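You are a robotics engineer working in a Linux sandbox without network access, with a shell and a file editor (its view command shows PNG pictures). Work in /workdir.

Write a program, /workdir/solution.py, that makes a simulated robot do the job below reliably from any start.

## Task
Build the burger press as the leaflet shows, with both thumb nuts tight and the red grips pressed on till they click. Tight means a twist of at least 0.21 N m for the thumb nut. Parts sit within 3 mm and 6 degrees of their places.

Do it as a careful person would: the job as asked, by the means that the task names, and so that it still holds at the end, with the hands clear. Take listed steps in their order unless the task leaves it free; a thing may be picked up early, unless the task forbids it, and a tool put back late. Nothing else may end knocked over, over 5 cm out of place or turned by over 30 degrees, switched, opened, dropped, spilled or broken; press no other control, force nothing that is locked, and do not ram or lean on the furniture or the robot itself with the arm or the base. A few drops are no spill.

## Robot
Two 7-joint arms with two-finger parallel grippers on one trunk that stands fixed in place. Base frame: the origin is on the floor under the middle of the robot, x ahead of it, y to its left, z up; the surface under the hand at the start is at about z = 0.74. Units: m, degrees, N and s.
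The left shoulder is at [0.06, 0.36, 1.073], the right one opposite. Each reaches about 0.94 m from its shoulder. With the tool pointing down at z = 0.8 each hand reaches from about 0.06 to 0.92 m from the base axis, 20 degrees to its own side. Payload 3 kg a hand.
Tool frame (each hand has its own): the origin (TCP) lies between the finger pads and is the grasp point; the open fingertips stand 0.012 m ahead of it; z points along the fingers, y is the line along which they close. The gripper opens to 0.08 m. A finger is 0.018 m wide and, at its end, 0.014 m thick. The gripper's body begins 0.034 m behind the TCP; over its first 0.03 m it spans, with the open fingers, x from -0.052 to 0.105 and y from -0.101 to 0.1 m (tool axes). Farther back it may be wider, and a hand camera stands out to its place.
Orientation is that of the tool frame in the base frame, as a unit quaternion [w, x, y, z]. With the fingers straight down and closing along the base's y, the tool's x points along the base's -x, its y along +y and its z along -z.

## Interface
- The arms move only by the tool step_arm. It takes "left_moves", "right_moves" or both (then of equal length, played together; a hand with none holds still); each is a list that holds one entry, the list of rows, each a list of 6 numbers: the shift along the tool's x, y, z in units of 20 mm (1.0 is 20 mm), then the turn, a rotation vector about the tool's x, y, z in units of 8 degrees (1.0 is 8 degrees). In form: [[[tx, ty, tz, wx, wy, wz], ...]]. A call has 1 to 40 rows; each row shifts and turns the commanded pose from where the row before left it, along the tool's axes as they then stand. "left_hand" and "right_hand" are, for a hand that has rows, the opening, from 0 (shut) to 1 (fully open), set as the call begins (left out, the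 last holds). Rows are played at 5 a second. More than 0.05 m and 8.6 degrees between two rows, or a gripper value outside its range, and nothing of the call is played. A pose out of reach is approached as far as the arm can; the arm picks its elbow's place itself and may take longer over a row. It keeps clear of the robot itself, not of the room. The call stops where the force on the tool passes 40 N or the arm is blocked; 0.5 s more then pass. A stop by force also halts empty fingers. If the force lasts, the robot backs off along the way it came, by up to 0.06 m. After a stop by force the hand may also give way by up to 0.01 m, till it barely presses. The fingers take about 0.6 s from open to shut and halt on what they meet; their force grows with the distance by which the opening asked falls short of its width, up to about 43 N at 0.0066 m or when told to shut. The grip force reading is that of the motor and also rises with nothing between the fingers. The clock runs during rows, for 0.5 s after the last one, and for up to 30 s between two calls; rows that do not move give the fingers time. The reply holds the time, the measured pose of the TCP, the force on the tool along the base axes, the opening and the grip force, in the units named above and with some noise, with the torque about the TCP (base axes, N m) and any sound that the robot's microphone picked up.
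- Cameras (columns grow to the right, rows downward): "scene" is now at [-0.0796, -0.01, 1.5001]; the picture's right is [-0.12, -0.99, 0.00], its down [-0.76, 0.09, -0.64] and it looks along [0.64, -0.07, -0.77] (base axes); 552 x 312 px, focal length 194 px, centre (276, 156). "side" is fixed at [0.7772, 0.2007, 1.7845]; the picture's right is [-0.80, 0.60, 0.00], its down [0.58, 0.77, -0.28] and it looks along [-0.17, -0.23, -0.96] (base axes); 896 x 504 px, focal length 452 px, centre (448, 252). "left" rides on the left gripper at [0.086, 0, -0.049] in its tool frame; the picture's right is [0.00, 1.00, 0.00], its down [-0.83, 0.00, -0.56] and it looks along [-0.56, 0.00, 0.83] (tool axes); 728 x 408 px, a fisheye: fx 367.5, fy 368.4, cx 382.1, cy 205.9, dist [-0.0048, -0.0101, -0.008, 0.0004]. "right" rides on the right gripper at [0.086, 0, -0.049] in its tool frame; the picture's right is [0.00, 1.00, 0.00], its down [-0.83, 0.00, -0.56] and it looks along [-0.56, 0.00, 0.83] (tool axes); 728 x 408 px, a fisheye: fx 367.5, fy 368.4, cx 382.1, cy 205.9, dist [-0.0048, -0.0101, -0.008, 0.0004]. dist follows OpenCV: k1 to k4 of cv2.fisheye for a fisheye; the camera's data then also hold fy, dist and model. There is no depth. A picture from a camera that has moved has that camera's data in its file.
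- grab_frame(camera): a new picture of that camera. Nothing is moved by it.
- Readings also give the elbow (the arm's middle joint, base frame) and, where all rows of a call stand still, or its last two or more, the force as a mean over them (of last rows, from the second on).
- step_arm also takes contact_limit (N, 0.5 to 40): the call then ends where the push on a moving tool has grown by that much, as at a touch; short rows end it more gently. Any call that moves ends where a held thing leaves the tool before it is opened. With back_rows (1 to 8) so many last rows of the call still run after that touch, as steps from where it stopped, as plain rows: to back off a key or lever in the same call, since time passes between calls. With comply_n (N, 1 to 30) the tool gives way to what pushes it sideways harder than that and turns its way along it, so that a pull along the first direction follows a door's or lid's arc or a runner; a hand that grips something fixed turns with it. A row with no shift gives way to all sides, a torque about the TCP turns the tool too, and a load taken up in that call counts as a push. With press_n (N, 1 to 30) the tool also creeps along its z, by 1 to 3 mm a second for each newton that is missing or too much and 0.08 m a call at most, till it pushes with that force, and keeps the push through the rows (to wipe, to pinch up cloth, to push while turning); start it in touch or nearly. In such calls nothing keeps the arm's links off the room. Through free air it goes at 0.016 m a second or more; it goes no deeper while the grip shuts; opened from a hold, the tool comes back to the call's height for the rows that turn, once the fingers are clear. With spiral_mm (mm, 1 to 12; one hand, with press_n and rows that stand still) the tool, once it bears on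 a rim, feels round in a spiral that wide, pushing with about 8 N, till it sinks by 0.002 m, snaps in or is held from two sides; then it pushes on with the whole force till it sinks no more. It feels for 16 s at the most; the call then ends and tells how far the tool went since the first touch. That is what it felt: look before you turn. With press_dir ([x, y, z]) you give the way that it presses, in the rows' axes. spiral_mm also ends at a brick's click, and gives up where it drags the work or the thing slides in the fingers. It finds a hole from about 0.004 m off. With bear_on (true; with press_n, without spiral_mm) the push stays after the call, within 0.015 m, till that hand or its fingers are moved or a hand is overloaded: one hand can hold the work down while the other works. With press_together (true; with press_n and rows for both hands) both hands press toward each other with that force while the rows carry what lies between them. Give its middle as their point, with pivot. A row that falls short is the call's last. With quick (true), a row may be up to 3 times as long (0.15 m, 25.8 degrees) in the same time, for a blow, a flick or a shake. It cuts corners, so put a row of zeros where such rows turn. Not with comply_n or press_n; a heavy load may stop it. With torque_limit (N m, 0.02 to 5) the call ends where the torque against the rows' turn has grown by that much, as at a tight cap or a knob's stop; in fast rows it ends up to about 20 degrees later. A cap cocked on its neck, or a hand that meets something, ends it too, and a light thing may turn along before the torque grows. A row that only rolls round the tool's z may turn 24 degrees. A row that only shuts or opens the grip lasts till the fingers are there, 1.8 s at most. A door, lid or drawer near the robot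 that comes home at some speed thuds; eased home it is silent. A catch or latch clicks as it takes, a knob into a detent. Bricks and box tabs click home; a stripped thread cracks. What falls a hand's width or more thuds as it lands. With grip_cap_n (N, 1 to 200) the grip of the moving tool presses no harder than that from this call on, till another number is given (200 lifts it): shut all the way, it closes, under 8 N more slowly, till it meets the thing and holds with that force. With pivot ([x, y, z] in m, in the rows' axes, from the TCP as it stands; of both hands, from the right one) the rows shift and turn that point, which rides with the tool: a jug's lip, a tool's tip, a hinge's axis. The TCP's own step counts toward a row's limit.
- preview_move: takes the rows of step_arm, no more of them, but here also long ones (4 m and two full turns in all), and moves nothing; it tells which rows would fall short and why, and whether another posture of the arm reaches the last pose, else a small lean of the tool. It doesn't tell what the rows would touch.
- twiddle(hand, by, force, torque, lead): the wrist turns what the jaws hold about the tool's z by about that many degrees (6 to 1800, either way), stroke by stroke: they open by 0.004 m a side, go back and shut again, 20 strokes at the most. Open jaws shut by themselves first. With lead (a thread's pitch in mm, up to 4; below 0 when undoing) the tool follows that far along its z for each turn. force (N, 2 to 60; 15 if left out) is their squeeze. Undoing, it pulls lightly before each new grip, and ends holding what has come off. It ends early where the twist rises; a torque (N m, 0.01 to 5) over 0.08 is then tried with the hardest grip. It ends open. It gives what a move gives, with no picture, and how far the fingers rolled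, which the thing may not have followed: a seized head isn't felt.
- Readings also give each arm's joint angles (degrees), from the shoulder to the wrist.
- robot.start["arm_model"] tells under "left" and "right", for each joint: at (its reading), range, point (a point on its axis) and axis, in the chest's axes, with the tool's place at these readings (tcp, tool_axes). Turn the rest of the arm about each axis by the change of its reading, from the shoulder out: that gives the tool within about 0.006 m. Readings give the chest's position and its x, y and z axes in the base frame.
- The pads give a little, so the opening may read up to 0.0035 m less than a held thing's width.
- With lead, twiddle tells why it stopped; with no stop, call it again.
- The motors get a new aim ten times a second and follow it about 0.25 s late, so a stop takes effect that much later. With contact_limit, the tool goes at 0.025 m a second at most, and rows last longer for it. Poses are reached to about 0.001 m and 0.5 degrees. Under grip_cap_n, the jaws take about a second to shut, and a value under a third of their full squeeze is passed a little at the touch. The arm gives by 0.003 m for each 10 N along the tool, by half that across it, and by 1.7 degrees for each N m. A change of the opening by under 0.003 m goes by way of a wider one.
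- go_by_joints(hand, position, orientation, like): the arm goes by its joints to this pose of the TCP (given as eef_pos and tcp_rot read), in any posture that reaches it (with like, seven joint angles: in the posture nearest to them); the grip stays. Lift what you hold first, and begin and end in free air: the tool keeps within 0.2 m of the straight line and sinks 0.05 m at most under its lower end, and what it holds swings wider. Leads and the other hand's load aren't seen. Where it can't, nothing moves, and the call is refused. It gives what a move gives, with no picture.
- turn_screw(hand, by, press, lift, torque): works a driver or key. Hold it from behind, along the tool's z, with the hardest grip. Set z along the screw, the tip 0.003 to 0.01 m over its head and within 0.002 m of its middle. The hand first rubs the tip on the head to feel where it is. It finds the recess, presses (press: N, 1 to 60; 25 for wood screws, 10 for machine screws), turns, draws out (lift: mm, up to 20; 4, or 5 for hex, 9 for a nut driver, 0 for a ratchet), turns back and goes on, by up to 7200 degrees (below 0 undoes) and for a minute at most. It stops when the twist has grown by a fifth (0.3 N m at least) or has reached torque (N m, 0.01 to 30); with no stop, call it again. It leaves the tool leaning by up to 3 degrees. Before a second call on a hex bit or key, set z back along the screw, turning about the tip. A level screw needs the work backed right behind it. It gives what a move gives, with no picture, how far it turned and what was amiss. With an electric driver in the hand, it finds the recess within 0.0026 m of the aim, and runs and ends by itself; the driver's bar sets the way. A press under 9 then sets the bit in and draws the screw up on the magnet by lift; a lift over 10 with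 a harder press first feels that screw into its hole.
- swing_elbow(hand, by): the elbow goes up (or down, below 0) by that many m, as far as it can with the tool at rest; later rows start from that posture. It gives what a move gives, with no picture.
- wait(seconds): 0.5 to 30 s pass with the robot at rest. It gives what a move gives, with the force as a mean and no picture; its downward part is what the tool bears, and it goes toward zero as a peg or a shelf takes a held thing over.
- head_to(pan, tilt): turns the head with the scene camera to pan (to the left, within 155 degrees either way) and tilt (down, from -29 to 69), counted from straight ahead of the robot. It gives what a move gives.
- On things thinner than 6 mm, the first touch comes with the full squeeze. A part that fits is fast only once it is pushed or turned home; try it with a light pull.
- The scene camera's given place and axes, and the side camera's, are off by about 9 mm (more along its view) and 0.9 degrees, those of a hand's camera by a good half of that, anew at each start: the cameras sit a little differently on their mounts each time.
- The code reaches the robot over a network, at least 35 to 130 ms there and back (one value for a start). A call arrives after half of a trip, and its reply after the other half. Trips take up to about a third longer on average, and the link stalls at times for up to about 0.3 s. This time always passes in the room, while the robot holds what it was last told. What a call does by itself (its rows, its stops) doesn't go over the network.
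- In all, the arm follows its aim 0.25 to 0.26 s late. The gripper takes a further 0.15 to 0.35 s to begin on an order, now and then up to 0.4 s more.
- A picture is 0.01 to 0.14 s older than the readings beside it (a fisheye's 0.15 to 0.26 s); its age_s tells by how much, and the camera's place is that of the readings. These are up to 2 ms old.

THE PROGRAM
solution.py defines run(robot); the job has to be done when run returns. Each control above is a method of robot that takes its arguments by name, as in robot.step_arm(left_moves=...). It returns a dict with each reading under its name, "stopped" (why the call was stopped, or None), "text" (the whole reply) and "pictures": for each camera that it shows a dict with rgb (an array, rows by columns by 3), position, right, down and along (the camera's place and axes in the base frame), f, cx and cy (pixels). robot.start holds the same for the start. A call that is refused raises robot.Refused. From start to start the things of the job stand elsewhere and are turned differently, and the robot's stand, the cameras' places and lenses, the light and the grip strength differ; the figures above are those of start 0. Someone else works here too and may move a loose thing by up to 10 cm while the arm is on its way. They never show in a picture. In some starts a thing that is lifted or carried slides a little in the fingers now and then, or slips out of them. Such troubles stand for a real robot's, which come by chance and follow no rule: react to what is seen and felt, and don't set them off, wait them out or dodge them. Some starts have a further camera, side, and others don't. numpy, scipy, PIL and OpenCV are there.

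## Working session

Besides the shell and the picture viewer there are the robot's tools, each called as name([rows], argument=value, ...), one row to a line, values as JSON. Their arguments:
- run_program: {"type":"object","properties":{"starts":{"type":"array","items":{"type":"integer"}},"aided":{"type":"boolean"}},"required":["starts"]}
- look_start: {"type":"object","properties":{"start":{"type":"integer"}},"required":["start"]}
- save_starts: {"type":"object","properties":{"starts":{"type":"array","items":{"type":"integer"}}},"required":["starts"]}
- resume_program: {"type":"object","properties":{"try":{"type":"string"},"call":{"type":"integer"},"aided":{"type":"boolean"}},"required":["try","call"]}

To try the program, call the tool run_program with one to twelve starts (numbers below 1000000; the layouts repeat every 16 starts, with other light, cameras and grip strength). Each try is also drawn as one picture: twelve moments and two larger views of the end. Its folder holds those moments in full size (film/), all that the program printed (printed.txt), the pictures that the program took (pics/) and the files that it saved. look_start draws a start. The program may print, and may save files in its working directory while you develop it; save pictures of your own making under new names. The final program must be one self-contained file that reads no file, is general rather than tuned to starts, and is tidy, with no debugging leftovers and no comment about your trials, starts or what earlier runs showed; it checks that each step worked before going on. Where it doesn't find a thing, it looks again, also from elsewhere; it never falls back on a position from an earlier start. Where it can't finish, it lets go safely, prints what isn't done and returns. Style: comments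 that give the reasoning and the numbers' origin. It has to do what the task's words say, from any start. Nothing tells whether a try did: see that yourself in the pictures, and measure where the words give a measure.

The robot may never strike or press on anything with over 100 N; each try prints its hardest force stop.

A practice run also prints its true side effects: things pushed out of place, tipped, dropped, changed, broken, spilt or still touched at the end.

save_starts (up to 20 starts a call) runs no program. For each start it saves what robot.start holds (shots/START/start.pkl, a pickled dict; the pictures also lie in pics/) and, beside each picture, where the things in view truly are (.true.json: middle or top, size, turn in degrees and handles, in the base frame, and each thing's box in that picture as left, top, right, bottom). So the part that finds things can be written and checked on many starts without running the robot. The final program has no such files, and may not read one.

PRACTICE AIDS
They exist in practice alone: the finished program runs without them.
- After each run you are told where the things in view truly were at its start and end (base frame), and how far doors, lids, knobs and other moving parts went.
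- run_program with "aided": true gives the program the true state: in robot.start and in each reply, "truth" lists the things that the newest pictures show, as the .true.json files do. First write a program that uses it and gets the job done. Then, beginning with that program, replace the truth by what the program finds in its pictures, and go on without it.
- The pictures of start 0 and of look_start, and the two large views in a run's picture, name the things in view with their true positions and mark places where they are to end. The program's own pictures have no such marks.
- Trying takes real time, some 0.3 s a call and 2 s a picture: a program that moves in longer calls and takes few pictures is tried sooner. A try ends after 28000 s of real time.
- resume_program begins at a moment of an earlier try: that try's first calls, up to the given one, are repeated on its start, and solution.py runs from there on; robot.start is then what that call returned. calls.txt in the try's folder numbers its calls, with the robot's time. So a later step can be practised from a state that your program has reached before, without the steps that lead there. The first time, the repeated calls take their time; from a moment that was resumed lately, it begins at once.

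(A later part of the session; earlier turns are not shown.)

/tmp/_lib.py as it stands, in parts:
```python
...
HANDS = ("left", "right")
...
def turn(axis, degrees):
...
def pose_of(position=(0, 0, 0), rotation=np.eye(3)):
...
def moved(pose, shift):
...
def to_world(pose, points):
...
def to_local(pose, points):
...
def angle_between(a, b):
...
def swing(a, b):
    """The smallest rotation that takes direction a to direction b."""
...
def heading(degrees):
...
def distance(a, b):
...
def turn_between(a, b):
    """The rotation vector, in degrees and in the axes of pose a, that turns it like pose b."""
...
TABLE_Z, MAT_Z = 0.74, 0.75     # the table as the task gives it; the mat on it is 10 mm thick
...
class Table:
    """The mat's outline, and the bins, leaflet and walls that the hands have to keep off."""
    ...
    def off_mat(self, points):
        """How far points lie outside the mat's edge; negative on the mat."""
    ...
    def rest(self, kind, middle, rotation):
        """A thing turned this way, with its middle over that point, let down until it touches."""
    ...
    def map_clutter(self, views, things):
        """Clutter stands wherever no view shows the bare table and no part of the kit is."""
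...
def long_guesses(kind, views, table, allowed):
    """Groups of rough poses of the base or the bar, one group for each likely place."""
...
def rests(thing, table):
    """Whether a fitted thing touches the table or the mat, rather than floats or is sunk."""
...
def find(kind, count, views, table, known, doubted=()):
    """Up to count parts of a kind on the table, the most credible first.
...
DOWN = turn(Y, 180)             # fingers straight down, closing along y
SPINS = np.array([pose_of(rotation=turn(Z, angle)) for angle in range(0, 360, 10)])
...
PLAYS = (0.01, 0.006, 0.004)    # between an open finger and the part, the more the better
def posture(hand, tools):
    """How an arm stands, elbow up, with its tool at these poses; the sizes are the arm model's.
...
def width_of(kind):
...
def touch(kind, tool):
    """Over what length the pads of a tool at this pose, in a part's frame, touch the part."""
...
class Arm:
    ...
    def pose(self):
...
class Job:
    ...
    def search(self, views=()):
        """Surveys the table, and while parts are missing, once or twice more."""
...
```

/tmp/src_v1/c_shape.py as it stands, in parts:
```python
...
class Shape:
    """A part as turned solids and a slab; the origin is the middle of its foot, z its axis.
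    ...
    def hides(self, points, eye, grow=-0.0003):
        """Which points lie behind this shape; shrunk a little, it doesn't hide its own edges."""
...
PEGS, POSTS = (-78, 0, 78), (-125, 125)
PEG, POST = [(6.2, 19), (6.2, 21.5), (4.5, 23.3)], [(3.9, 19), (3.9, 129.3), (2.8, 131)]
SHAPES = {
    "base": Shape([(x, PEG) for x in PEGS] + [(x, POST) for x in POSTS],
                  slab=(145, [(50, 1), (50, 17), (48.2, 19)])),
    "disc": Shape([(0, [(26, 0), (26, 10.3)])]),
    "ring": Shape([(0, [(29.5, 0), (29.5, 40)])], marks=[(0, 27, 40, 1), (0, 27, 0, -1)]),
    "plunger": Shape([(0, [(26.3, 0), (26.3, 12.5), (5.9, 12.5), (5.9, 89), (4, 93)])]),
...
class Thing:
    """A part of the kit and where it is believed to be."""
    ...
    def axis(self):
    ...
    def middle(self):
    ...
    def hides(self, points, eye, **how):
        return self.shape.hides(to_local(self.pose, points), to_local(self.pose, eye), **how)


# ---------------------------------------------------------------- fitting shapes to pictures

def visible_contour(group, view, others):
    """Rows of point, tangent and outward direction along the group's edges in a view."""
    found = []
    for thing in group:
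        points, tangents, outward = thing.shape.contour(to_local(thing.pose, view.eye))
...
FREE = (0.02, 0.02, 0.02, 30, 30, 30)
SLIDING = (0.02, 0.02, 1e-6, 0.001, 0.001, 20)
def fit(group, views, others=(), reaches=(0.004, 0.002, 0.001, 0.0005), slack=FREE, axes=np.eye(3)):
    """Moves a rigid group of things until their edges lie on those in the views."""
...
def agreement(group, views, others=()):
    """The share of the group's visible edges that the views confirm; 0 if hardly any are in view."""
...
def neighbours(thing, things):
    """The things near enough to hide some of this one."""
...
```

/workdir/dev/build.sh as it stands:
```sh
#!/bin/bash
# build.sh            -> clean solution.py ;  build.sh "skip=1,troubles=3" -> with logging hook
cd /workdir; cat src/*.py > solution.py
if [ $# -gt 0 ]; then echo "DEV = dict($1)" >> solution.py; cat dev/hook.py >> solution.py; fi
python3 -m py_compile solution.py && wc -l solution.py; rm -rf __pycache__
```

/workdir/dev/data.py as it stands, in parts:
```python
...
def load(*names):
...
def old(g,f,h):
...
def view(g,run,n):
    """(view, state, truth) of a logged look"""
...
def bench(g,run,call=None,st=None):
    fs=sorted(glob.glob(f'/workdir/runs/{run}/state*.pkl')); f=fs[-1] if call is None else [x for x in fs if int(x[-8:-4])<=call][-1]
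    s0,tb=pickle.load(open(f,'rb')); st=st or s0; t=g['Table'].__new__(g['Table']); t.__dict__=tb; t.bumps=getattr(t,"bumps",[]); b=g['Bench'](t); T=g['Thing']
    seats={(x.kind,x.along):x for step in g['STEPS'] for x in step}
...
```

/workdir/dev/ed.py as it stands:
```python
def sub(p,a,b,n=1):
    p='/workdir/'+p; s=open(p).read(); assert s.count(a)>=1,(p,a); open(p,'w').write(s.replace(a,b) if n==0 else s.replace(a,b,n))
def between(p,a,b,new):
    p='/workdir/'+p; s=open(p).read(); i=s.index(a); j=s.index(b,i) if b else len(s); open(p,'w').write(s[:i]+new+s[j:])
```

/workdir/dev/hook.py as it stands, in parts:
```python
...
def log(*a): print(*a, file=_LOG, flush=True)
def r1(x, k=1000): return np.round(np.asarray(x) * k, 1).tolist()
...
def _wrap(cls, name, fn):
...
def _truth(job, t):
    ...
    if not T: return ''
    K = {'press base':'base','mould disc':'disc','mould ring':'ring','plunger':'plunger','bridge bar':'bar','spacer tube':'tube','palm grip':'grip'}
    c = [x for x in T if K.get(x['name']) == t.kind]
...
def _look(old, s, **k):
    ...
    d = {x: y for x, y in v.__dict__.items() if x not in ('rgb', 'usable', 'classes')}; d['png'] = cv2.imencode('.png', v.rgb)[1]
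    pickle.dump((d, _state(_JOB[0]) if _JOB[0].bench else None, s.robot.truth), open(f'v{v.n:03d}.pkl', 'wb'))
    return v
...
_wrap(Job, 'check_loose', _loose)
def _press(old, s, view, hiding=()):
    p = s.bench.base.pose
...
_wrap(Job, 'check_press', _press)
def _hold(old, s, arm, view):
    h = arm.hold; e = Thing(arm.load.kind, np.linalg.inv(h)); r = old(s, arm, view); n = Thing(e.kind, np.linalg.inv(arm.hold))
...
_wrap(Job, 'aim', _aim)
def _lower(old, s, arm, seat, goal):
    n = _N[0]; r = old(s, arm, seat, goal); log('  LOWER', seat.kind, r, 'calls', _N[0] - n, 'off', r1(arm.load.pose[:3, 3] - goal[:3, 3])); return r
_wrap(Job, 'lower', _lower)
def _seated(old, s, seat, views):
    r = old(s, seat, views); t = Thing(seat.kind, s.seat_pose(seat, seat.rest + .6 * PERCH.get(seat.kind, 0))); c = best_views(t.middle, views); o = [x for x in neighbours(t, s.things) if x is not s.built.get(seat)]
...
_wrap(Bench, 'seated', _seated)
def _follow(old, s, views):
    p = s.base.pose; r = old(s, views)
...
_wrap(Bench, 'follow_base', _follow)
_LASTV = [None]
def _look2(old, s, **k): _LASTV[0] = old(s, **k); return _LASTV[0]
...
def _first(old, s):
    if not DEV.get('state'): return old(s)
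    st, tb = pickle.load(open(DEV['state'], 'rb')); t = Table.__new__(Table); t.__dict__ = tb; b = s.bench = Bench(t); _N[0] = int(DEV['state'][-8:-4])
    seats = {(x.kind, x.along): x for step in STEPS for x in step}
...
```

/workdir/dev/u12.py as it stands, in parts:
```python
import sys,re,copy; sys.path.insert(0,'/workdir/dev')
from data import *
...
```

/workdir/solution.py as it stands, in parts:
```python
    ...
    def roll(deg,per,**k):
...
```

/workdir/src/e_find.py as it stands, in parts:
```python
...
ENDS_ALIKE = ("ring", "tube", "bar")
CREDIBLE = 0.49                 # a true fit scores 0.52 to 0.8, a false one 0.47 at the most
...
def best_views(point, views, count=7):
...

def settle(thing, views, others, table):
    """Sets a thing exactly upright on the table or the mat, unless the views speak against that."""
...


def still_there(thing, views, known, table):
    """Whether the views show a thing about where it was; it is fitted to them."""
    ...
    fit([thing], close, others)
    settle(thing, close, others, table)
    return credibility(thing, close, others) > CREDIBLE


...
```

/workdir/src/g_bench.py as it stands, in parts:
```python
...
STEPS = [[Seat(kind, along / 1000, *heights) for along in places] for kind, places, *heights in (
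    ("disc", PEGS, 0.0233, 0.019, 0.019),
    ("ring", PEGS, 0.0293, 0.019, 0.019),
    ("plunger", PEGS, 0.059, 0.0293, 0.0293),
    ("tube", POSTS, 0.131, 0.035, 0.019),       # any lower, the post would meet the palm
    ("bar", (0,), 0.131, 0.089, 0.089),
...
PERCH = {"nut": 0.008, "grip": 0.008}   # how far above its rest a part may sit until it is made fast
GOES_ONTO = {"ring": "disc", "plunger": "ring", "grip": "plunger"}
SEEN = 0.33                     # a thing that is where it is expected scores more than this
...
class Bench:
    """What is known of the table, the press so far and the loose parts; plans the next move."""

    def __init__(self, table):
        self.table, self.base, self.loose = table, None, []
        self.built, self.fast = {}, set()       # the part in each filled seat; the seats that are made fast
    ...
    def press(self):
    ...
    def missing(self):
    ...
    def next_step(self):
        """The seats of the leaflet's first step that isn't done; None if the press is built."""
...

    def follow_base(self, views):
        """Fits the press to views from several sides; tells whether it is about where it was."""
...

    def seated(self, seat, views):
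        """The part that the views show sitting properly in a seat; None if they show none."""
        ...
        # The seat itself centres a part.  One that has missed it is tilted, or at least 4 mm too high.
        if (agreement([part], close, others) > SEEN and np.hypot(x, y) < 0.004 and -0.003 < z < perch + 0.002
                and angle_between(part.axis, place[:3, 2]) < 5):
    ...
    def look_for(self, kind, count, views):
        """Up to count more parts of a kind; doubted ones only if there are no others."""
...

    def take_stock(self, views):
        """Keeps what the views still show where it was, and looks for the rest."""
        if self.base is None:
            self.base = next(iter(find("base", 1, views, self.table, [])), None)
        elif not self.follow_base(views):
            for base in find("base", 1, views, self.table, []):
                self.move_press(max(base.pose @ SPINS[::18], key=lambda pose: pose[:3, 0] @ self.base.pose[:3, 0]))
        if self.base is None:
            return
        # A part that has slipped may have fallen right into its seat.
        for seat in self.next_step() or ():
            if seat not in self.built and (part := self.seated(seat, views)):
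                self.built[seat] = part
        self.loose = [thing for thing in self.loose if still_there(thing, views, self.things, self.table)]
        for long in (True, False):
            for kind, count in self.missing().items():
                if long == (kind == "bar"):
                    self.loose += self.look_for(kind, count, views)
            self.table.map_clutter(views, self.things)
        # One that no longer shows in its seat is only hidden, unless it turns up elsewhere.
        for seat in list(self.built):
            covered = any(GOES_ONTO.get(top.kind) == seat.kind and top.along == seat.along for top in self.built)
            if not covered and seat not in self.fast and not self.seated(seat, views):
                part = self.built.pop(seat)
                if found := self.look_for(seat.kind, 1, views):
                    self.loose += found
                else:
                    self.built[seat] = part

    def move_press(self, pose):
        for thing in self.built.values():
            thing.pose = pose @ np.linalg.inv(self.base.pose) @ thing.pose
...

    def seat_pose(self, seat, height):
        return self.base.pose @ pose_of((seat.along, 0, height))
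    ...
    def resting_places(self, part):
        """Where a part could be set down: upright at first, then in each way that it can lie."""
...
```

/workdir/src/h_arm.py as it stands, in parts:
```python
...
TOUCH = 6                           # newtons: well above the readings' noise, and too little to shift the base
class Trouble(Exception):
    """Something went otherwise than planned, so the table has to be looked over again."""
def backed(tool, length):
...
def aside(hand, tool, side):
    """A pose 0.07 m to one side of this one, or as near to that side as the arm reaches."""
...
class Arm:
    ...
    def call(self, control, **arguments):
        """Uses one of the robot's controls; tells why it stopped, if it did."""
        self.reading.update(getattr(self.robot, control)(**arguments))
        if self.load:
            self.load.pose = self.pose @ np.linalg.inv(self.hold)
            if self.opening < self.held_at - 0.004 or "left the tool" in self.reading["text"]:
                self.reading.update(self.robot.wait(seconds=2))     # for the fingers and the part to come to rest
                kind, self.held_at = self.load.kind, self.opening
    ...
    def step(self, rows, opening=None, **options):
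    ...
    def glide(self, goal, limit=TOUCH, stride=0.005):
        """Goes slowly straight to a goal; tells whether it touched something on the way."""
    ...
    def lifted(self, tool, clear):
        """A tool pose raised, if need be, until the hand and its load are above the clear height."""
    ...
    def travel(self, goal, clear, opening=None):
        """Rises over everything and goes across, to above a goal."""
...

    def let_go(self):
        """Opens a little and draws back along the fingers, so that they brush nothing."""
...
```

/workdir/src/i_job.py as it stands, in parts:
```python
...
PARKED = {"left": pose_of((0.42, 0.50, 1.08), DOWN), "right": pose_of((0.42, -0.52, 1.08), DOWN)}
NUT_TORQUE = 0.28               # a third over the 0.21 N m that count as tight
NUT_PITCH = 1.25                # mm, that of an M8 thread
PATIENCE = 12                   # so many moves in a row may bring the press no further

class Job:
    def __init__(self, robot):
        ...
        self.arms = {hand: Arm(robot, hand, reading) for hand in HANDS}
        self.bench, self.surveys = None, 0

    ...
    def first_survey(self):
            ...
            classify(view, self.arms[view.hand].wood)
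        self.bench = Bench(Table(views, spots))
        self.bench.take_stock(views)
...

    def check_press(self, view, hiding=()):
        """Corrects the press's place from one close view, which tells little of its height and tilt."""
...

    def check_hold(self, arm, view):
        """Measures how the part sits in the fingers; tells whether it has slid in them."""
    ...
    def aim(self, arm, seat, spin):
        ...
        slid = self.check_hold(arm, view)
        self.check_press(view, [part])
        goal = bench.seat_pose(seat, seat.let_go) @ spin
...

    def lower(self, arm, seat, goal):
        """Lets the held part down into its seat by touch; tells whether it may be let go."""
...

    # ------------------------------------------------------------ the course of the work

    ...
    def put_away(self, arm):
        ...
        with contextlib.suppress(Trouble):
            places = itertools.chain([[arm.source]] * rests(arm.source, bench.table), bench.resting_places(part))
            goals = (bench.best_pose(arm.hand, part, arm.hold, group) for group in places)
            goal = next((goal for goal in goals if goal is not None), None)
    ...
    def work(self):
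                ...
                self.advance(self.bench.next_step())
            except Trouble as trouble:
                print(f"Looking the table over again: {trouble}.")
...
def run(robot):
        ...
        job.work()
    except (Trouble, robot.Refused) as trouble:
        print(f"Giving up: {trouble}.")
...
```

```bash
cd /workdir
for r in runs/014_start{56,57,58,60,61,62,63} runs/013_start{48,49,50,51,52,53,54,55}; do python3 - $r <<'P'
import sys,re
L=open(sys.argv[1]+'/log.txt').read().split('\n')
for i,l in enumerate(L):
    if 'LOWER bar' in l:
        n=int(l.split()[4]); S=[x for x in L[:i] if x.startswith(' #')][-n:]
        o=[]
        for x in S[2:]:
            p=re.search(r'\[([\d., -]+)\] F \[([\d., -]+)\]',x); z=float(p[1].split(',')[2])
            o.append(('SP' if 'spiral' in x else 'c'+re.search(r"limit': (\d+)",x)[1])+f' {z*1000:.1f} F[{p[2].replace(" ","")}]'+(' '+x.split('] ')[-1][:90] if 'spiral' in x else ''))
        print(sys.argv[1][5:], ' ; '.join(o), l.split('off')[1])
P
done
```

```text
014_start56 c6 896.2 F[0.2,0.0,-3.2] ; c6 864.2 F[0.2,-0.1,-2.8] ; c6 864.3 F[0.3,0.2,-2.1]  [0.3, -0.1, 12.1]
014_start57 c6 899.7 F[-0.5,-0.2,-1.8] ; c6 886.4 F[0.2,-0.8,-2.8] ; c6 875.6 F[-3.7,0.1,-1.9] ; c6 866.4 F[-0.2,-0.3,-2.4] ; c10 866.2 F[-4.5,-0.4,0.2]  [0.0, -0.3, 11.9]
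014_start58 c6 897.6 F[-0.5,0.0,-3.0] ; c6 853.1 F[-0.1,-0.1,-2.2]  [0.2, -0.2, 0.5]
014_start60 c6 898.8 F[-0.5,0.1,-3.0] ; c6 858.7 F[0.1,-0.6,-2.6] ; c6 852.7 F[-0.4,-0.1,-2.0]  [0.5, 0.3, 0.0]
014_start61 c6 897.7 F[0.6,-1.0,-2.8] ; c6 894.8 F[0.0,-0.7,-1.9] ; c6 894.8 F[0.5,-0.4,-3.3] ; SP 852.6 F[0.3,0.0,-2.3] | stopped in row 2 (right hand): it sank and bears again, or is held from two sides; the c ; c6 852.6 F[-0.1,0.7,-2.1]  [0.1, 1.7, -0.5]
014_start62 c6 899.9 F[-0.1,-0.1,-3.0] ; c6 855.5 F[1.3,0.1,-2.0]  [-0.1, 0.8, 0.9]
014_start63 c6 897.0 F[0.4,0.2,-1.6] ; c6 859.7 F[-1.4,0.3,-1.0] ; c6 859.6 F[-1.1,-1.5,-2.8]  [0.0, -0.6, 6.9]
013_start48 c6 893.5 F[-0.3,0.8,-1.7] ; c6 891.6 F[0.9,-0.8,-2.2] ; SP 861.3 F[-0.2,-0.3,-2.8] | stopped in row 2 (right hand): it sank and bears again, or is held from two sides; the c ; c6 849.8 F[0.0,-0.4,-2.5]  [3.8, 0.2, 1.5]
013_start54 c6 900.0 F[-0.1,-0.5,-3.6] ; c6 867.4 F[-0.3,0.4,-3.3] ; c6 867.5 F[-0.5,1.1,-3.3] ; SP 861.6 F[1.6,-0.7,-2.5] | stopped in row 2 (right hand): it sank and bears again, or is held from two sides; the c ; c6 861.6 F[1.0,-0.2,-2.6] ; c10 861.6 F[0.1,0.3,-1.8] ; SP 855.4 F[-1.5,0.3,-2.2] | stopped in row 2 (right hand): it sank and bears again, or is held from two sides; the c ; c15 855.5 F[-3.0,-3.5,5.3]  [0.1, 1.0, -0.0]
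```

```bash
cd /workdir/dev; rm -rf /tmp/src_v2; cp -r ../src /tmp/src_v2; cat > /tmp/e1.py <<'E'
import sys; sys.path.insert(0,'/workdir/dev')
from ed import *
# model
sub('src/c_shape.py','''    "base": Shape([(x, PEG) for x in PEGS] + [(x, POST) for x in POSTS],
                  slab=(145, [(50, 1), (50, 17), (48.2, 19)])),
    "disc": Shape([(0, [(26, 0), (26, 10.3)])]),
    "ring": Shape([(0, [(29.5, 0), (29.5, 40)])], marks=[(0, 27, 40, 1), (0, 27, 0, -1)]),''',
'''    "base": Shape([(x, PEG) for x in PEGS] + [(x, shape) for x in POSTS for shape in (POST, FOOT)],
                  slab=(144.7, [(49.6, 3), (49.6, 17.1), (48.2, 18.7)])),
    "disc": Shape([(0, [(26.2, 0), (26.2, 10.3)])]),
    "ring": Shape([(0, [(29.3, 0), (29.3, 40)])], marks=[(0, 27.2, 40, 1), (0, 27.2, 0, -1)]),''')
sub('src/c_shape.py','''PEG, POST = [(6.2, 19), (6.2, 21.5), (4.5, 23.3)], [(3.9, 19), (3.9, 129.3), (2.8, 131)]''',
'''PEG, POST, FOOT = [(6.2, 19), (6.2, 21.5), (4.5, 23.3)], [(3.9, 19), (3.9, 129.3), (2.8, 131)], [(8, 0), (8, 3)]''')
# settle on groups
between('src/e_find.py','def settle(','def still_there(','''def settle(group, views, others, table):
    """Sets a rigid group exactly upright on the table or the mat, unless the views speak against that."""
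    thing = group[0]
    if thing.kind in ENDS_ALIKE and thing.axis[2] < 0:
        thing.pose = thing.pose @ pose_of(Z * thing.shape.height, turn(X, 180))
    foot, tilt, corners = thing.pose[:3, 3], angle_between(thing.axis, Z), thing.shape.corners
    low = to_world(thing.pose, corners[corners[:, 2] < 0.009])
    astride = table.off_mat(low).min() < 0.002 and table.off_mat(low).max() > -0.002
    # Astride the mat's edge, a part leans by 10 mm over the width of its foot at the least.
    if tilt < ({"base": 0.6, "bar": 0.6, "grip": 20, "tube": 20}.get(thing.kind, 6) if astride else 20):
        level = min((TABLE_Z, MAT_Z), key=lambda z: abs(z - foot[2])) if astride else table.level(foot)
        upright = copies(group, pose_of([*thing.middle[:2], level], swing(thing.axis, Z) @ thing.pose[:3, :3]))
        fit(upright, views, others, (0.002, 0.001, 0.0005), SLIDING)
        if agreement(upright, views, others) > 0.85 * agreement(group, views, others):
            for member, better in zip(group, upright):
                member.pose = better.pose


''')
sub('src/e_find.py','settle(thing, close, others, table)','settle([thing], close, others, table)',0)
sub('src/c_shape.py','''        return self.shape.hides(to_local(self.pose, points), to_local(self.pose, eye), **how)

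''','''        return self.shape.hides(to_local(self.pose, points), to_local(self.pose, eye), **how)


def copies(group, pose):
    """A copy of a rigid group of things, with the first of them at this pose."""
    shift = pose @ np.linalg.inv(group[0].pose)
    return [Thing(thing.kind, shift @ thing.pose) for thing in group]

''')
between('src/g_bench.py','    def follow_base(','    def seated(','''    def follow_press(self, views, guesses=(), hiding=()):
        """Fits the press to the views; tells whether it is about where it was, or at one of the guesses.

        A single view tells little of its height and tilt, so these then stay as they are.
        """
        unsure = [part for seat, part in self.built.items() if seat.kind in PERCH and seat not in self.fast]
        rigid = [thing for thing in self.press if thing not in unsure]
        nearby = [moved(self.base.pose, 0.009 * heading(angle)) for angle in range(0, 360, 60)]
        best = (SEEN, None)
        for number, guess in enumerate([self.base.pose, self.base.pose, *guesses, *nearby]):
            group = copies(rigid, guess)
            close, others = best_views(group[0].middle, views), [*unsure, *hiding, *neighbours(group[0], self.loose)]
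            reaches = (0.006, 0.004, 0.002, 0.001, 0.0005)[0 if number else 2:]
            fit(group, close, others, reaches, FREE if len(views) > 1 else SLIDING)
            if len(views) > 1:
                settle(group, close, others, self.table)
            best = max(best, (agreement(group, close, others), group[0].pose), key=lambda entry: entry[0])
            if number and best[0] > CREDIBLE:
                break
        if best[1] is not None:
            for thing, copy in zip(self.press, copies(self.press, best[1])):
                thing.pose = copy.pose
        return best[1] is not None

''')
between('src/g_bench.py','    def move_press(','    def seat_pose(','')
E
python3 /tmp/e1.py; cat > u20.py <<'E'
# group tracking on logged views
from data import *
import re
g=load(); globals().update(g); np.set_printoptions(precision=1,suppress=True,linewidth=200)
def err(b,tr):
    x=[t for t in tr if t['name']=='press base']
    return ((b.base.middle-x[0]['centre'])*1e3) if x else np.zeros(3)
for s in map(int,sys.argv[1:]):
  run=glob.glob(f'/workdir/runs/01[34]_start{s}')[0].split('/')[-1]; txt=open(f'/workdir/runs/{run}/log.txt').read(); o=[]; E=[]; A=[]; E1=[];A1=[]; t0=time.time()
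  for m in re.finditer(r'(BASE|PRESS) v(\d+)([^\n]*)\n(?=(STOCK|  SEATED v\d+ \w+ \S+ \w+[^\n]*\nSTOCK)?)',txt):
    n=int(m[2]); k=1 if m[1]=='PRESS' else 3
    if n<20: continue
    L=[view(g,run,j) for j in range(n-k+1,n+1)]; V=[x[0] for x in L]
    if len({v.hand for v in V})>1: continue
    st=L[-1][1]; b=bench(g,run,9999,st); seats={(x.kind,x.along):x for step in STEPS for x in step}; b.fast={seats[q[:2]] for q in st['tight']}
    a=st['arms'][V[0].hand]; hid=[Thing(a[2],V[0].tool@np.linalg.inv(a[3]))] if a[2] else []
    ok=b.follow_press(V,hiding=hid); e=err(b,L[-1][2]); ag=agreement(b.press,V,b.loose+hid)
    (E if k==3 else E1).append(e); (A if k==3 else A1).append(ag)
    if not ok or abs(e).max()>1.6 or ag<.47: o.append(f'{m[1][0]}{n}:{ok} {e} {ag:.2f} n{len(b.built)}')
  E=np.array(E);E1=np.array(E1)
  print(s,len(E),'mean',E.mean(0),'sd',E.std(0),'agr %.2f-%.2f'%(min(A),max(A)),'| single',E1.mean(0),E1.std(0),'%.2f-%.2f'%(min(A1),max(A1)),'%.0fs'%(time.time()-t0),'\n    ','; '.join(o)[:700])
E
(python3 u20.py 56 57 58 59 > /tmp/a.txt 2>&1 &  python3 u20.py 60 61 62 63 > /tmp/b.txt 2>&1; wait); cat /tmp/a.txt /tmp/b.txt
```

```text
56 13 mean [-0.3 -0.   0.5] sd [0.3 0.5 0. ] agr 0.37-0.61 | single [-0.3  0.1  0.5] [0.5 0.3 0. ] 0.40-0.67 24s 
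     B80:True [-0.6 -0.8  0.5] 0.42 n10; P101:True [-0.6 -0.5  0.5] 0.46 n11; B104:True [-0.6 -0.3  0.5] 0.37 n11; B208:True [-0.2  0.4  0.5] 0.45 n12; P253:True [0.2 0.6 0.5] 0.40 n12; P254:True [0.5 0.4 0.5] 0.43 n12
57 13 mean [0.3 0.5 0.5] sd [0.3 0.2 0. ] agr 0.29-0.56 | single [0.2 0.5 0.5] [0.3 0.2 0. ] 0.47-0.68 31s 
     B44:True [0.2 0.3 0.5] 0.47 n4; B50:True [0.4 0.7 0.5] 0.42 n5; B62:True [-0.1  0.2  0.5] 0.47 n7; B68:True [ 0.5 -0.1  0.5] 0.47 n8; B74:True [0.4 0.4 0.5] 0.40 n9; B80:True [0.3 0.5 0.5] 0.43 n10; B89:False [1.1 0.8 0.5] 0.29 n11; B151:True [0.5 0.7 0.5] 0.40 n12; P196:True [0.5 0.6 0.5] 0.47 n12
58 21 mean [ 0.6 -0.1  0.5] sd [0.3 0.7 0. ] agr 0.36-0.67 | single [ 0.4 -0.1  0.5] [0.4 0.7 0. ] 0.44-0.66 30s 
     B50:True [0.8 0.7 0.5] 0.41 n5; B68:True [ 0.4 -1.7  0.5] 0.52 n8; P71:True [ 0.8 -1.1  0.5] 0.44 n9; B74:True [ 0.6 -1.3  0.5] 0.39 n9; P86:True [ 0.4 -1.8  0.5] 0.47 n11; B89:True [ 0.4 -0.8  0.5] 0.36 n11; B101:True [ 0.9 -0.9  0.5] 0.45 n13
59 8 mean [-0.2 -0.1 -0.6] sd [0.3 0.6 0.3] agr 0.50-0.61 | single [-0.4 -0.1 -1.1] [0.4 0.5 0.5] 0.54-0.68 4s 
     P87:True [ 0.1  0.1 -2. ] 0.65 n7
60 16 mean [-0.1  0.1  0.5] sd [0.3 0.3 0. ] agr 0.36-0.63 | single [-0.1 -0.1  0.5] [0.3 0.4 0. ] 0.51-0.67 23s 
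     B44:True [-0.2  0.6  0.5] 0.41 n4; B50:True [0.3 0.1 0.5] 0.45 n5; B92:True [-0.1 -0.3  0.5] 0.36 n11
61 19 mean [-0.  -0.3  0.5] sd [0.3 0.4 0. ] agr 0.36-0.59 | single [-0.  -0.3  0.5] [0.4 0.5 0. ] 0.44-0.65 29s 
     B65:True [ 0.4 -0.3  0.5] 0.46 n5; B89:True [-0.5 -0.1  0.5] 0.46 n9; B95:True [-0.1 -0.7  0.5] 0.46 n10; P98:True [-0.4 -0.4  0.5] 0.44 n11; B101:True [-0.4 -0.3  0.5] 0.36 n11
62 18 mean [0.  0.1 0.4] sd [0.4 0.4 0.5] agr 0.35-0.60 | single [0.  0.3 0.1] [0.6 0.5 1.2] 0.43-0.64 25s 
     B50:True [-0.2  0.2  0.5] 0.45 n5; B94:True [ 0.8 -0.  -1.8] 0.48 n10; B100:True [-0.6 -0.2  0.5] 0.35 n11; P149:True [ 1.5  1.5 -3.4] 0.43 n16; P150:True [ 1.5  0.8 -3.4] 0.43 n16
63 13 mean [0.3 0.  0.5] sd [0.3 0.5 0. ] agr 0.26-0.55 | single [0.2 0.  0.5] [0.3 0.5 0. ] 0.39-0.67 28s 
     B38:True [0.4 0.2 0.5] 0.46 n3; B44:True [0.4 0.1 0.5] 0.45 n4; P65:True [0.3 0.4 0.5] 0.46 n8; B68:True [ 0.4 -0.4  0.5] 0.43 n8; B74:True [ 0.3 -0.4  0.5] 0.38 n9; P83:True [ 0.5 -0.3  0.5] 0.39 n11; B86:False [0.9 0.7 0.5] 0.26 n11; P314:True [ 0.5 -0.8  0.5] 0.40 n12; B317:True [ 0.6 -0.9  0.5] 0.38 n12
```

```bash
cd /workdir/dev; cat > /tmp/e2.py <<'E'
import sys; sys.path.insert(0,'/workdir/dev')
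from ed import *
sub('src/g_bench.py','if number and best[0] > CREDIBLE:','if number and best[0] > SEEN + 0.1:')
sub('dev/u20.py',"    ok=b.follow_press(V,hiding=hid);","""    mm=re.match(r'  SEATED v\\d+ (\\w+) (\\S+)',txt[m.end():m.end()+50])
    if k==3 and mm: q=seats[mm[1],float(mm[2])]; hid=[Thing(q.kind,b.seat_pose(q,q.rest+PERCH.get(q.kind,0)))]
    if os.environ.get('P'):
        sh=heading(n*77)*float(os.environ['P'])
        for t in b.press: t.pose=moved(t.pose,sh)
    ok=b.follow_press(V,hiding=hid);""")
sub('dev/u20.py','ag<.47','ag<.42')
E
python3 /tmp/e2.py; (python3 u20.py 57 62 63 > /tmp/a.txt 2>&1 &  P=0.014 python3 u20.py 58 60 > /tmp/b.txt 2>&1; wait); cat /tmp/a.txt /tmp/b.txt
```

```text
57 13 mean [0.2 0.4 0.5] sd [0.2 0.2 0. ] agr 0.42-0.59 | single [0.2 0.5 0.5] [0.3 0.2 0. ] 0.47-0.68 11s 
     
62 18 mean [-0.   0.1  0.5] sd [0.3 0.4 0. ] agr 0.46-0.63 | single [0.1 0.3 0.1] [0.6 0.5 1.2] 0.43-0.64 15s 
     P149:True [ 1.5  1.5 -3.4] 0.43 n16; P150:True [ 1.5  0.8 -3.4] 0.43 n16
63 13 mean [ 0.3 -0.1  0.5] sd [0.3 0.4 0. ] agr 0.39-0.62 | single [0.2 0.  0.5] [0.3 0.5 0. ] 0.39-0.67 14s 
     P83:True [ 0.5 -0.3  0.5] 0.39 n11; P314:True [ 0.5 -0.8  0.5] 0.40 n12; B317:True [ 0.6 -0.9  0.5] 0.39 n12
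58 21 mean [ 0.6 -0.1  0.5] sd [0.3 0.7 0. ] agr 0.42-0.68 | single [ 0.4 -0.5  0.5] [0.4 1.8 0. ] 0.44-0.66 28s 
     B68:True [ 0.4 -1.8  0.5] 0.54 n8; P86:True [ 0.3 -1.9  0.5] 0.47 n11; P92:True [ 0.4 -5.   0.5] 0.46 n12; P102:True [ 0.7 -3.5  0.5] 0.51 n14; P120:True [ 0.1 -3.   0.5] 0.51 n14; P192:True [-0.3  3.7  0.5] 0.46 n14
60 16 mean [0.1 0.7 0.5] sd [0.8 3.2 0. ] agr 0.39-0.64 | single [-0.1  0.1  0.5] [0.3 0.7 0. ] 0.49-0.68 20s 
     B20:True [-0.3 13.   0.5] 0.43 n0; P53:True [-0.2  2.5  0.5] 0.49 n6; B112:True [ 3.1 -0.8  0.5] 0.39 n14
```

```bash
cd /workdir/dev; cat > /tmp/e3.py <<'E'
import sys; sys.path.insert(0,'/workdir/dev')
from ed import *
between('src/g_bench.py','    def follow_press(','    def seated(','''    def follow_press(self, views, hiding=(), guesses=()):
        """Fits the press to the views; tells whether it is about where it was, or at one of the guesses.

        A single view tells little of its height and tilt, so these then stay as they are.
        """
        unsure = [part for seat, part in self.built.items() if seat.kind in PERCH and seat not in self.fast]
        rigid = [thing for thing in self.press if thing not in unsure]

        def attempt(guess, reaches=(0.006, 0.004, 0.002, 0.001, 0.0005)):
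            group = copies(rigid, guess)
            close, others = best_views(group[0].middle, views), [*unsure, *hiding, *neighbours(group[0], self.loose)]
            fit(group, close, others, reaches, FREE if len(views) > 1 else SLIDING)
            if len(views) > 1:
                settle(group, close, others, self.table)
            return agreement(group, close, others), group[0].pose

        # Its long edges fit just as well when it is shifted along them, so that is always tried too.
        along, across = (self.base.pose @ pose_of(0.01 * way) @ np.linalg.inv(self.base.pose) for way in (X, Y))
        fits = [attempt(self.base.pose, (0.002, 0.001, 0.0005))]
        fits += [attempt(shift @ self.base.pose) for shift in (np.eye(4), along, np.linalg.inv(along))]
        if max(score for score, _ in fits) < CREDIBLE:
            fits += map(attempt, [across @ self.base.pose, np.linalg.inv(across) @ self.base.pose, *guesses])
        score, pose = max(fits, key=lambda entry: entry[0])
        if score > SEEN:
            for thing, copy in zip(self.press, copies(self.press, pose)):
                thing.pose = copy.pose
        return score > SEEN

''')
sub('src/g_bench.py','''        along, across = (self.base.pose @ pose_of(0.01 * way) @ np.linalg.inv(self.base.pose) for way in (X, Y))
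        fits = [attempt(self.base.pose, (0.002, 0.001, 0.0005))]
        fits += [attempt(shift @ self.base.pose) for shift in (np.eye(4), along, np.linalg.inv(along))]
        if max(score for score, _ in fits) < CREDIBLE:
            fits += map(attempt, [across @ self.base.pose, np.linalg.inv(across) @ self.base.pose, *guesses])
''','''        fits = [attempt(self.base.pose, (0.002, 0.001, 0.0005))]
        fits += [attempt(self.base.pose @ pose_of(shift * X)) for shift in (0, 0.01, -0.01)]
        if max(score for score, _ in fits) < CREDIBLE:
            fits += map(attempt, [*(self.base.pose @ pose_of(shift * Y) for shift in (0.01, -0.01)), *guesses])
''')
E
python3 /tmp/e3.py; (python3 u20.py 58 61 > /tmp/a.txt 2>&1 &  P=0.014 python3 u20.py 58 60 > /tmp/b.txt 2>&1; wait); cat /tmp/a.txt /tmp/b.txt
```

```text
58 21 mean [ 0.6 -0.1  0.5] sd [0.3 0.7 0. ] agr 0.42-0.68 | single [ 0.4 -0.1  0.5] [0.4 0.7 0. ] 0.44-0.66 33s 
     B68:True [ 0.4 -1.8  0.5] 0.54 n8; P86:True [ 0.4 -1.8  0.5] 0.47 n11
61 19 mean [-0.  -0.3  0.5] sd [0.3 0.4 0. ] agr 0.47-0.63 | single [-0.  -0.3  0.5] [0.4 0.5 0. ] 0.44-0.65 29s 
     
58 21 mean [ 0.6 -0.1  0.5] sd [0.3 0.7 0. ] agr 0.42-0.68 | single [-0.2  0.5  0.5] [2.5 2.  0. ] 0.11-0.66 41s 
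     B68:True [ 0.4 -1.8  0.5] 0.54 n8; P86:False [-10.7   8.7   0.5] 0.11 n11
60 16 mean [-0.   0.   0.5] sd [0.3 0.3 0. ] agr 0.50-0.64 | single [-0.1 -0.1  0.5] [0.3 0.4 0. ] 0.51-0.68 27s 
     
```

```bash
cd /workdir/dev; cat > /tmp/e4.py <<'E'
import sys; sys.path.insert(0,'/workdir/dev')
from ed import *
B='src/g_bench.py'; J='src/i_job.py'; A='src/h_arm.py'
sub(B,'''    def __init__(self, table):
        self.table, self.base, self.loose = table, None, []''','''    def __init__(self):
        self.table, self.base, self.loose = None, None, []''')
sub(B,'-0.003 < z < perch + 0.002','-0.003 < z < perch + 0.003')
between(B,'    def take_stock(','    def seat_pose(','''    def take_stock(self, views):
        """Keeps what the views still show where it was, and looks for the rest."""
        if self.base is None:
            self.base = next(iter(find("base", 1, views, self.table, [])), None)
            if self.base is None:
                return
        elif not self.follow_press(views):
            guesses = [max(base.pose @ SPINS[::18], key=lambda pose: pose[:3, 0] @ self.base.pose[:3, 0])
                       for base, in long_guesses("base", views, self.table, True)]
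            self.follow_press(views, guesses=guesses)
        # A part that has slipped may have fallen right into its seat.
        for seat in self.next_step() or ():
            if seat not in self.built and (part := self.seated(seat, views)):
                self.built[seat] = part
        self.loose = [thing for thing in self.loose if still_there(thing, views, self.things, self.table)]
        for long in (True, False):
            for kind, count in self.missing().items():
                if long == (kind == "bar"):
                    self.loose += self.look_for(kind, count, views)
            self.table.map_clutter(views, self.things)
        # A disc, a ring or a part not yet made fast may have been knocked out of its seat.  If it
        # no longer shows there it is only hidden, unless it turns up elsewhere.
        for seat in list(self.built):
            covered = any(GOES_ONTO.get(top.kind) == seat.kind and top.along == seat.along for top in self.built)
            exposed = seat.kind in ("disc", "ring", *PERCH) and not covered and seat not in self.fast
            if exposed and not self.seated(seat, views):
                for part in find(seat.kind, 1, views, self.table, self.things, self.doubted):
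                    del self.built[seat]
                    self.loose.append(part)

''')
sub(A,'''        self.reading.update(getattr(self.robot, control)(**arguments))
''','''        try:
            self.reading.update(getattr(self.robot, control)(**arguments))
        except self.robot.Refused as refusal:
            raise Trouble(f"{control} was refused ({refusal})") from None
''')
sub(A,'''    def let_go(self):''','''    def roll(self, degrees, pace):
        """Turns about the fingers, by about pace degrees a row; gives the twist that opposes it."""
        count = int(abs(degrees) / pace) + 1
        self.step([[0, 0, 0, 0, 0, float(degrees / count / 8)]] * count)
        return -self.pose[:3, 2] @ self.reading[self.hand + "_torque"]

    def let_go(self):''')
sub(J,'''NUT_TORQUE = 0.28               # a third over the 0.21 N m that count as tight
''','''NUT_TORQUE = 0.25               # a fifth over the 0.21 N m that count as tight
''')
sub(J,'self.bench, self.surveys = None, 0','self.bench, self.surveys = Bench(), 0')
sub(J,'self.bench = Bench(Table(views, spots))','self.bench.table = Table(views, spots)')
between(J,'    def check_press(','    def check_hold(','''    def check_press(self, views, hiding=()):
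        if not self.bench.follow_press(views, hiding):
            raise Trouble("the base isn't where it was")

    def look_around(self, arm, seat):
        """Looks from where the hand has let go, and from either side; gives the part seen in the seat.

        The base slides easily and may rock on the mat's edge, so it is measured anew after each touch.
        """
        bench = self.bench
        views, above = [arm.look()], arm.lifted(arm.pose, bench.clear_height)
        for side in (1, -1):
            arm.travel(aside(arm.hand, above, side), bench.clear_height)
            views.append(arm.look())
        self.check_press(views, [] if seat in bench.built else [Thing(seat.kind, bench.seat_pose(seat, seat.rest))])
        return bench.seated(seat, views)

''')
sub(J,'self.check_press(view, [part])','self.check_press([view], [part])')
between(J,'    def lower(','    # ------------------------------------------------------------ the course','''    def line_up(self, arm, seat, goal):
        """Brings the held part down to the mouth of its seat; tells whether it got there."""
        depth = seat.mouth - seat.let_go
        # Each short step takes out what is left of the arm's own error.
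        for above in (0.012, 0.007, 0.003):
            if arm.glide(moved(goal @ arm.hold, goal[:3, 2] * (depth + above))):
                break
        if to_local(goal, arm.load.pose[:3, 3])[2] > depth + 0.007:
            self.bench.table.bumps.append(goal @ arm.hold)
            return False
        return True

    @staticmethod
    def lower(arm, seat, goal):
        """Lets the held part down into its seat by touch; tells whether it may be let go."""
        up, spirals = goal[:3, 2], SPIRALS.get(seat.kind, 1)
        # From halfway down, a part that binds in the fingers drops home once it is free.  Only the
        # bar would hang, on the small step where a post's thread ends.
        enough = 0.003 if seat.kind == "bar" else (seat.mouth - seat.let_go) / 2

        def height():
            return to_local(goal, arm.load.pose[:3, 3])[2]

        for limit in (TOUCH,) * (2 * spirals + 1) + (10, 15):
            before = height()
            arm.glide(moved(arm.pose, -up * (before + (0 if seat.kind == "tube" else 0.003))), limit, 0.003)
            stuck = height() > before - 0.001
            if "heard: snap" in arm.reading["text"] or height() < min(enough, 1 if stuck else 0.003):
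                return True
            if height() > enough and (stuck or seat.kind == "disc"):
                if not spirals:
                    return False
                spirals -= 1
                arm.step([[0] * 6] * 2, press_n=10, spiral_mm=4, press_dir=(-up @ arm.pose[:3, :3]).tolist())
                if "heard: snap" in arm.reading["text"] or (seat.kind == "disc" and "it sank" in arm.reading["text"]):
                    return True
        return height() < enough

    def insert(self, arm, seat, goal):
        """Brings the held part into its seat, with a second try if need be."""
        bench = self.bench
        if seat.kind == "bar" and distance(arm.load.pose, goal) < 0.03 and self.lower(arm, seat, goal):
            return      # it hung on its posts already
        for _ in range(2):
            spin = pose_of(rotation=bench.base.pose[:3, :3].T @ goal[:3, :3])
            above = bench.seat_pose(seat, seat.mouth + 0.02) @ spin @ arm.hold
            self.draw_out(arm, seat)
            # From straight above, the bar would hide the press.
            arm.travel(aside(arm.hand, above, 1) if seat.kind == "bar" else above, bench.clear_height)
            goal = self.aim(arm, seat, spin)
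            if self.line_up(arm, seat, goal) and self.lower(arm, seat, goal):
                return
        self.draw_out(arm, seat)
        raise Trouble(f"the {seat.kind} won't go into its place")

    def draw_out(self, arm, seat):
        """Lifts the held part gently out of a seat that it has entered; one that jams is left there."""
        mouth = self.bench.seat_pose(seat, seat.mouth + 0.02)
        x, y, z = to_local(mouth, arm.load.pose[:3, 3])
        if np.hypot(x, y) < 0.01 and z < 0 and arm.glide(moved(arm.pose, -z * mouth[:3, 2]), limit=9):
            arm.let_go()
            raise Trouble(f"the {seat.kind} jams")

    def mount(self, arm, seat, goal):
        """Puts the held part in its seat, and checks that it stays there."""
        bench = self.bench
        self.insert(arm, seat, goal)
        if seat.kind == "grip" and "heard: snap" in arm.reading["text"]:
            bench.built[seat] = Thing(seat.kind, bench.seat_pose(seat, seat.rest))
            bench.fast.add(seat)
        arm.let_go()
        part = self.look_around(arm, seat)
        if seat not in bench.fast:
            if part is None:
                raise Trouble(f"the {seat.kind} hasn't stayed in its place")
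            bench.built[seat] = part

    def fasten(self, seat):
        """Takes hold of a nut or a grip that sits on its post or stem, and makes it fast."""
        bench, part = self.bench, self.bench.built[seat]
        hold = pose_of(Z * {"nut": 0.016, "grip": 0.025}[seat.kind], DOWN)
        site = bench.site(part, hold[None], PLAYS[1:2])
        (_, pose, approach), hand = min([(site.best(hand, 0), hand) for hand in HANDS], key=lambda entry: entry[0][0])
        if pose is None:
            raise Trouble(f"a {seat.kind} is out of reach")
        arm, part.pose = self.free_arm(hand), pose
        arm.travel(backed(part.pose @ hold, 0.04), bench.clear_height, approach.opening)
        self.check_press([arm.look()])
        for away in (0.012, 0.005, 0):
            self.reach(arm, backed(part.pose @ hold, away))
        arm.set_fingers(0)
        if abs(arm.opening - width_of(seat.kind)) > 0.004:
            arm.let_go()
            raise Trouble(f"the fingers missed the {seat.kind}")
        firm = self.tighten(arm) if seat.kind == "nut" else self.push_on(arm)
        part.pose = bench.seat_pose(seat, seat.rest)
        arm.let_go()
        # One that jams above its rest isn't fast, whatever it feels like.
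        if (seen := self.look_around(arm, seat)) is not None:
            bench.built[seat] = seen
        if not firm or seen is None or distance(seen.pose, bench.seat_pose(seat, seat.rest)) > 0.003:
            raise Trouble(f"a {seat.kind} isn't fast yet")
        bench.fast.add(seat)

    @staticmethod
    def tighten(arm):
        """Runs a nut down its thread, about six turns, and pulls it tight; tells whether it is."""
        arm.glide(backed(arm.pose, -0.003), stride=0.002)       # onto the start of its thread
        for _ in range(6):
            # Asked for more torque, the quick strokes would slip over the nut and shake the base about.
            arm.call("twiddle", hand=arm.hand, by=1080, force=15, torque=0.1, lead=NUT_PITCH)
            if "nothing" in arm.reading["text"]:
                return False
            arm.set_fingers(width_of("nut") + 2 * PLAYS[-1])
            if "rose" in stop and Job.pull_tight(arm):
                return True
        return False

    @staticmethod
    def pull_tight(arm):
        """Turns a nut slowly with the hardest grip, till the twist is ample or the pads slip."""
        past_middle = posture(arm.hand, arm.pose)[4] * (1 if arm.hand == "right" else -1)
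        arm.roll(-max(past_middle - 20, 0), pace=16)        # leaves the last joint room for the stroke
        arm.set_fingers(0)
        twists = []
        while len(twists) < 10 and sum(twists[-3:]) < 3 * 1.4 * NUT_TORQUE:
            twists.append(arm.roll(11, pace=4))
        # Single readings scatter by 0.07 N m, and fall while the pads ride over the nut's lobes.
        return np.mean(sorted(twists)[-3:]) > NUT_TORQUE

    @staticmethod
    def push_on(arm):
        """Presses a grip on till it clicks, or bears 15 N, which is thrice what its catch needs."""
        return arm.glide(backed(arm.pose, -0.015), limit=15, stride=0.003)

''')
sub(J,'''            arm.set_fingers(width_of("nut") + 2 * PLAYS[-1])
            if "rose" in stop and Job.pull_tight(arm):
                return True
''','''            if "rose to the torque" in arm.reading["text"] and Job.pull_tight(arm):
                return True
''')
sub(J,'''        past_middle = posture(''','''        arm.set_fingers(width_of("nut") + 2 * PLAYS[-1])
        past_middle = posture(''')
sub(J,'''PATIENCE = 12 ''','''SPIRALS = {"tube": 2, "bar": 4}  # searches for a hole, one for each edge that can catch; more only drag the base
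PATIENCE = 12 ''')
sub(J,'''            places = itertools.chain([[arm.source]] * rests(arm.source, bench.table), bench.resting_places(part))
''','''            places = itertools.chain([[arm.source] if rests(arm.source, bench.table) else []], bench.resting_places(part))
''')
sub(J,'except (Trouble, robot.Refused) as trouble:','except Trouble as trouble:')
# hook
H='dev/hook.py'
between(H,'def _press(old','def _hold(','')
between(H,'def _follow(old','_LASTV = ','''def _follow(old, s, views, hiding=(), guesses=()):
    p = s.base.pose; r = old(s, views, hiding, guesses)
    log(f'  {"BASE" if len(views) > 1 else "PRESS"} v{views[-1].n}', r, 'moved', r1(s.base.pose[:3, 3] - p[:3, 3]), r1(turn_between(p, s.base.pose), 1), f'agr {agreement(s.press, best_views(s.base.middle, views), [*s.loose, *hiding]):.2f}', _truth(_JOB[0], s.base)); return r
_wrap(Bench, 'follow_press', _follow)
''')
between(H,'def _lower(old','def _seated(','''_lo = Job.lower
def _lower(arm, seat, goal):
    n = _N[0]; r = _lo(arm, seat, goal); log('  LOWER', seat.kind, r, 'calls', _N[0] - n + 3, 'off', r1(arm.load.pose[:3, 3] - goal[:3, 3])); return r
Job.lower = staticmethod(_lower)
def _roll(old, s, d, pace):
    r = old(s, d, pace); log(f'  TWIST {r:.2f} grip', s.reading[s.hand + '_grasp_force']); return r
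_wrap(Arm, 'roll', _roll)
''')
sub(H,'b = s.bench = Bench(t);','b = s.bench; b.table = t;')
sub(H,"if _JOB[0].bench else None","if _JOB[0].bench.table else None")
sub(H,"'palm grip':'grip'}","'palm grip':'grip','thumb nut':'nut'}")
sub('dev/data.py',"b=g['Bench'](t);","b=g['Bench'](); b.table=t;")
E
python3 /tmp/e4.py; grep -n "Bench(" *.py | head; ./build.sh "troubles=3,until='grip',state='/workdir/runs/014_start61/state0441.pkl'"
```

```text
t11.py:4:    V,T,tb,m=ready(g,s); t0=time.time(); b=Bench(tb); b.take_stock(V); refine_mounts(b.things,V,m); b.take_stock(V); o=''
t16.py:6:    b=Bench(tb); th=[Thing(*x) for x in th]; b.base=th[0]; b.loose=th[1:]
1997 solution.py
```

resume_program(try="014_start61", call=441, aided=true)

```text
start 61: the program ran to its end; ended at 1099 s after 57 calls; force stops 0; side effects: none; picture: runs/020_start61/film.png
truly, at the start (base frame, m): press base middle [0.588, -0.12, 0.815], turned -90.0 degrees; mould disc middle [0.403, 0.004, 0.746], turned 128.0 degrees; mould ring middle [0.775, 0.252, 0.77], turned -82.0 degrees; plunger middle [0.562, -0.36, 0.796], turned -179.0 degrees; mould disc middle [0.631, 0.075, 0.755], turned -31.0 degrees; mould ring middle [0.66, 0.263, 0.77], turned 180.0 degrees; plunger middle [0.48, -0.128, 0.792], turned -1.0 degrees; mould disc middle [0.518, 0.271, 0.755], turned -69.0 degrees; mould ring middle [0.545, 0.105, 0.77], turned 103.0 degrees; plunger middle [0.476, -0.419, 0.787], turned -162.0 degrees; bridge bar middle [0.768, -0.12, 0.756], turned -89.0 degrees; spacer tube middle [0.741, 0.121, 0.785], turned 55.0 degrees; spacer tube middle [0.668, -0.085, 0.785], turned -162.0 degrees; palm grip middle [0.574, -0.488, 0.766], turned 133.0 degrees;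 palm grip middle [0.783, -0.466, 0.766], turned 101.0 degrees; palm grip middle [0.645, -0.479, 0.766], turned 118.0 degrees
truly, at the end (base frame, m): press base middle [0.587, -0.12, 0.815], turned -90.0 degrees; mould disc middle [0.587, -0.198, 0.774], turned 97.0 degrees; mould ring middle [0.587, -0.121, 0.789], turned -82.0 degrees; plunger middle [0.587, -0.042, 0.826], turned -157.0 degrees; mould disc middle [0.587, -0.12, 0.774], turned -6.0 degrees; mould ring middle [0.587, -0.043, 0.789], turned 123.0 degrees; plunger middle [0.587, -0.198, 0.826], turned 40.0 degrees; mould ring middle [0.587, -0.198, 0.789], turned 96.0 degrees; plunger middle [0.587, -0.12, 0.826], turned -131.0 degrees; bridge bar middle [0.587, -0.12, 0.845], turned -90.0 degrees; spacer tube middle [0.588, 0.005, 0.804], turned 40.0 degrees; spacer tube middle [0.587, -0.245, 0.804], turned 100.0 degrees; palm grip middle [0.574, -0.488, 0.766], turned 133.0 degrees; palm grip middle [0.783, -0.466, 0.766], turned 101.0 degrees; palm grip middle [0.645, -0.479, 0.766], turned 118.0 degrees; thumb nut middle [0.586, -0.245, 0.86], turned 75.0 degrees
dev stop
```

```bash
cd /workdir; sed -i 's/b=Bench(tb);/b=Bench(); b.table=tb;/' dev/t11.py dev/t16.py; grep -E "twiddle|TWIST|SEATED|BASE|TROUBLE" runs/020_start61/log.txt | sed -E 's/\{[^}]*\}//; s/F \[[^]]*\]//' | cut -c1-170 | awk '/TWIST/{printf "%s ", $2; g=$4; next}{print}'
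```

```text
 #451 789.3 r twiddle  [0.5874, -0.2449, 0.8715]  w 0.0485 j [124, 68, 62, 101] fingers rolled: 931.0 | strokes: 8
 #452 853.9 r twiddle  [0.5872, -0.2451, 0.8687]  w 0.0485 j [124, 67, 63, 102] fingers rolled: 900.0 | strokes: 6
 #453 892.3 r twiddle  [0.5869, -0.2452, 0.8683]  w 0.0487 j [125, 59, 55, 21] fingers rolled: 312.0 | strokes: 4 | stopped: the twist at the wrist rose to the torque ask
0.00 0.15 0.32 0.47 0.38   BASE v4 True moved [-0.4, -0.3, 0.0] [0.0, 0.0, -0.3] agr 0.44 ERR [0.4, -0.2, 0.5] tilt 0.0/0
  SEATED v4 nut -0.125 True [0.2, 0.3, -0.4] agr 0.47 
 #480 991.1 l twiddle  [0.5878, 0.0051, 0.8696]  w 0.0477 j [106, -39, 49, -184] fingers rolled: 1080.0 | strokes: 7
 #481 1055.6 l twiddle  [0.5877, 0.0049, 0.866]  w 0.0477 j [106, -41, 50, -193] fingers rolled: 910.0 | strokes: 6
 #482 1082.0 l twiddle  [0.5875, 0.0051, 0.8655]  w 0.0477 j [107, -30, 46, -135] fingers rolled: 135.0 | strokes: 3 | stopped: the twist at the wrist rose to the torque 
-0.03 0.30 0.43 0.32   BASE v8 True moved [-0.1, 0.1, -0.0] [0.0, -0.0, 0.2] agr 0.56 ERR [0.2, -0.5, 0.5] tilt 0.0/0
  SEATED v8 nut 0.125 True [0.7, -0.8, -0.0] agr 0.56 
```

```bash
cd /workdir; dev/build.sh "troubles=6"
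```

```text
1997 solution.py
```

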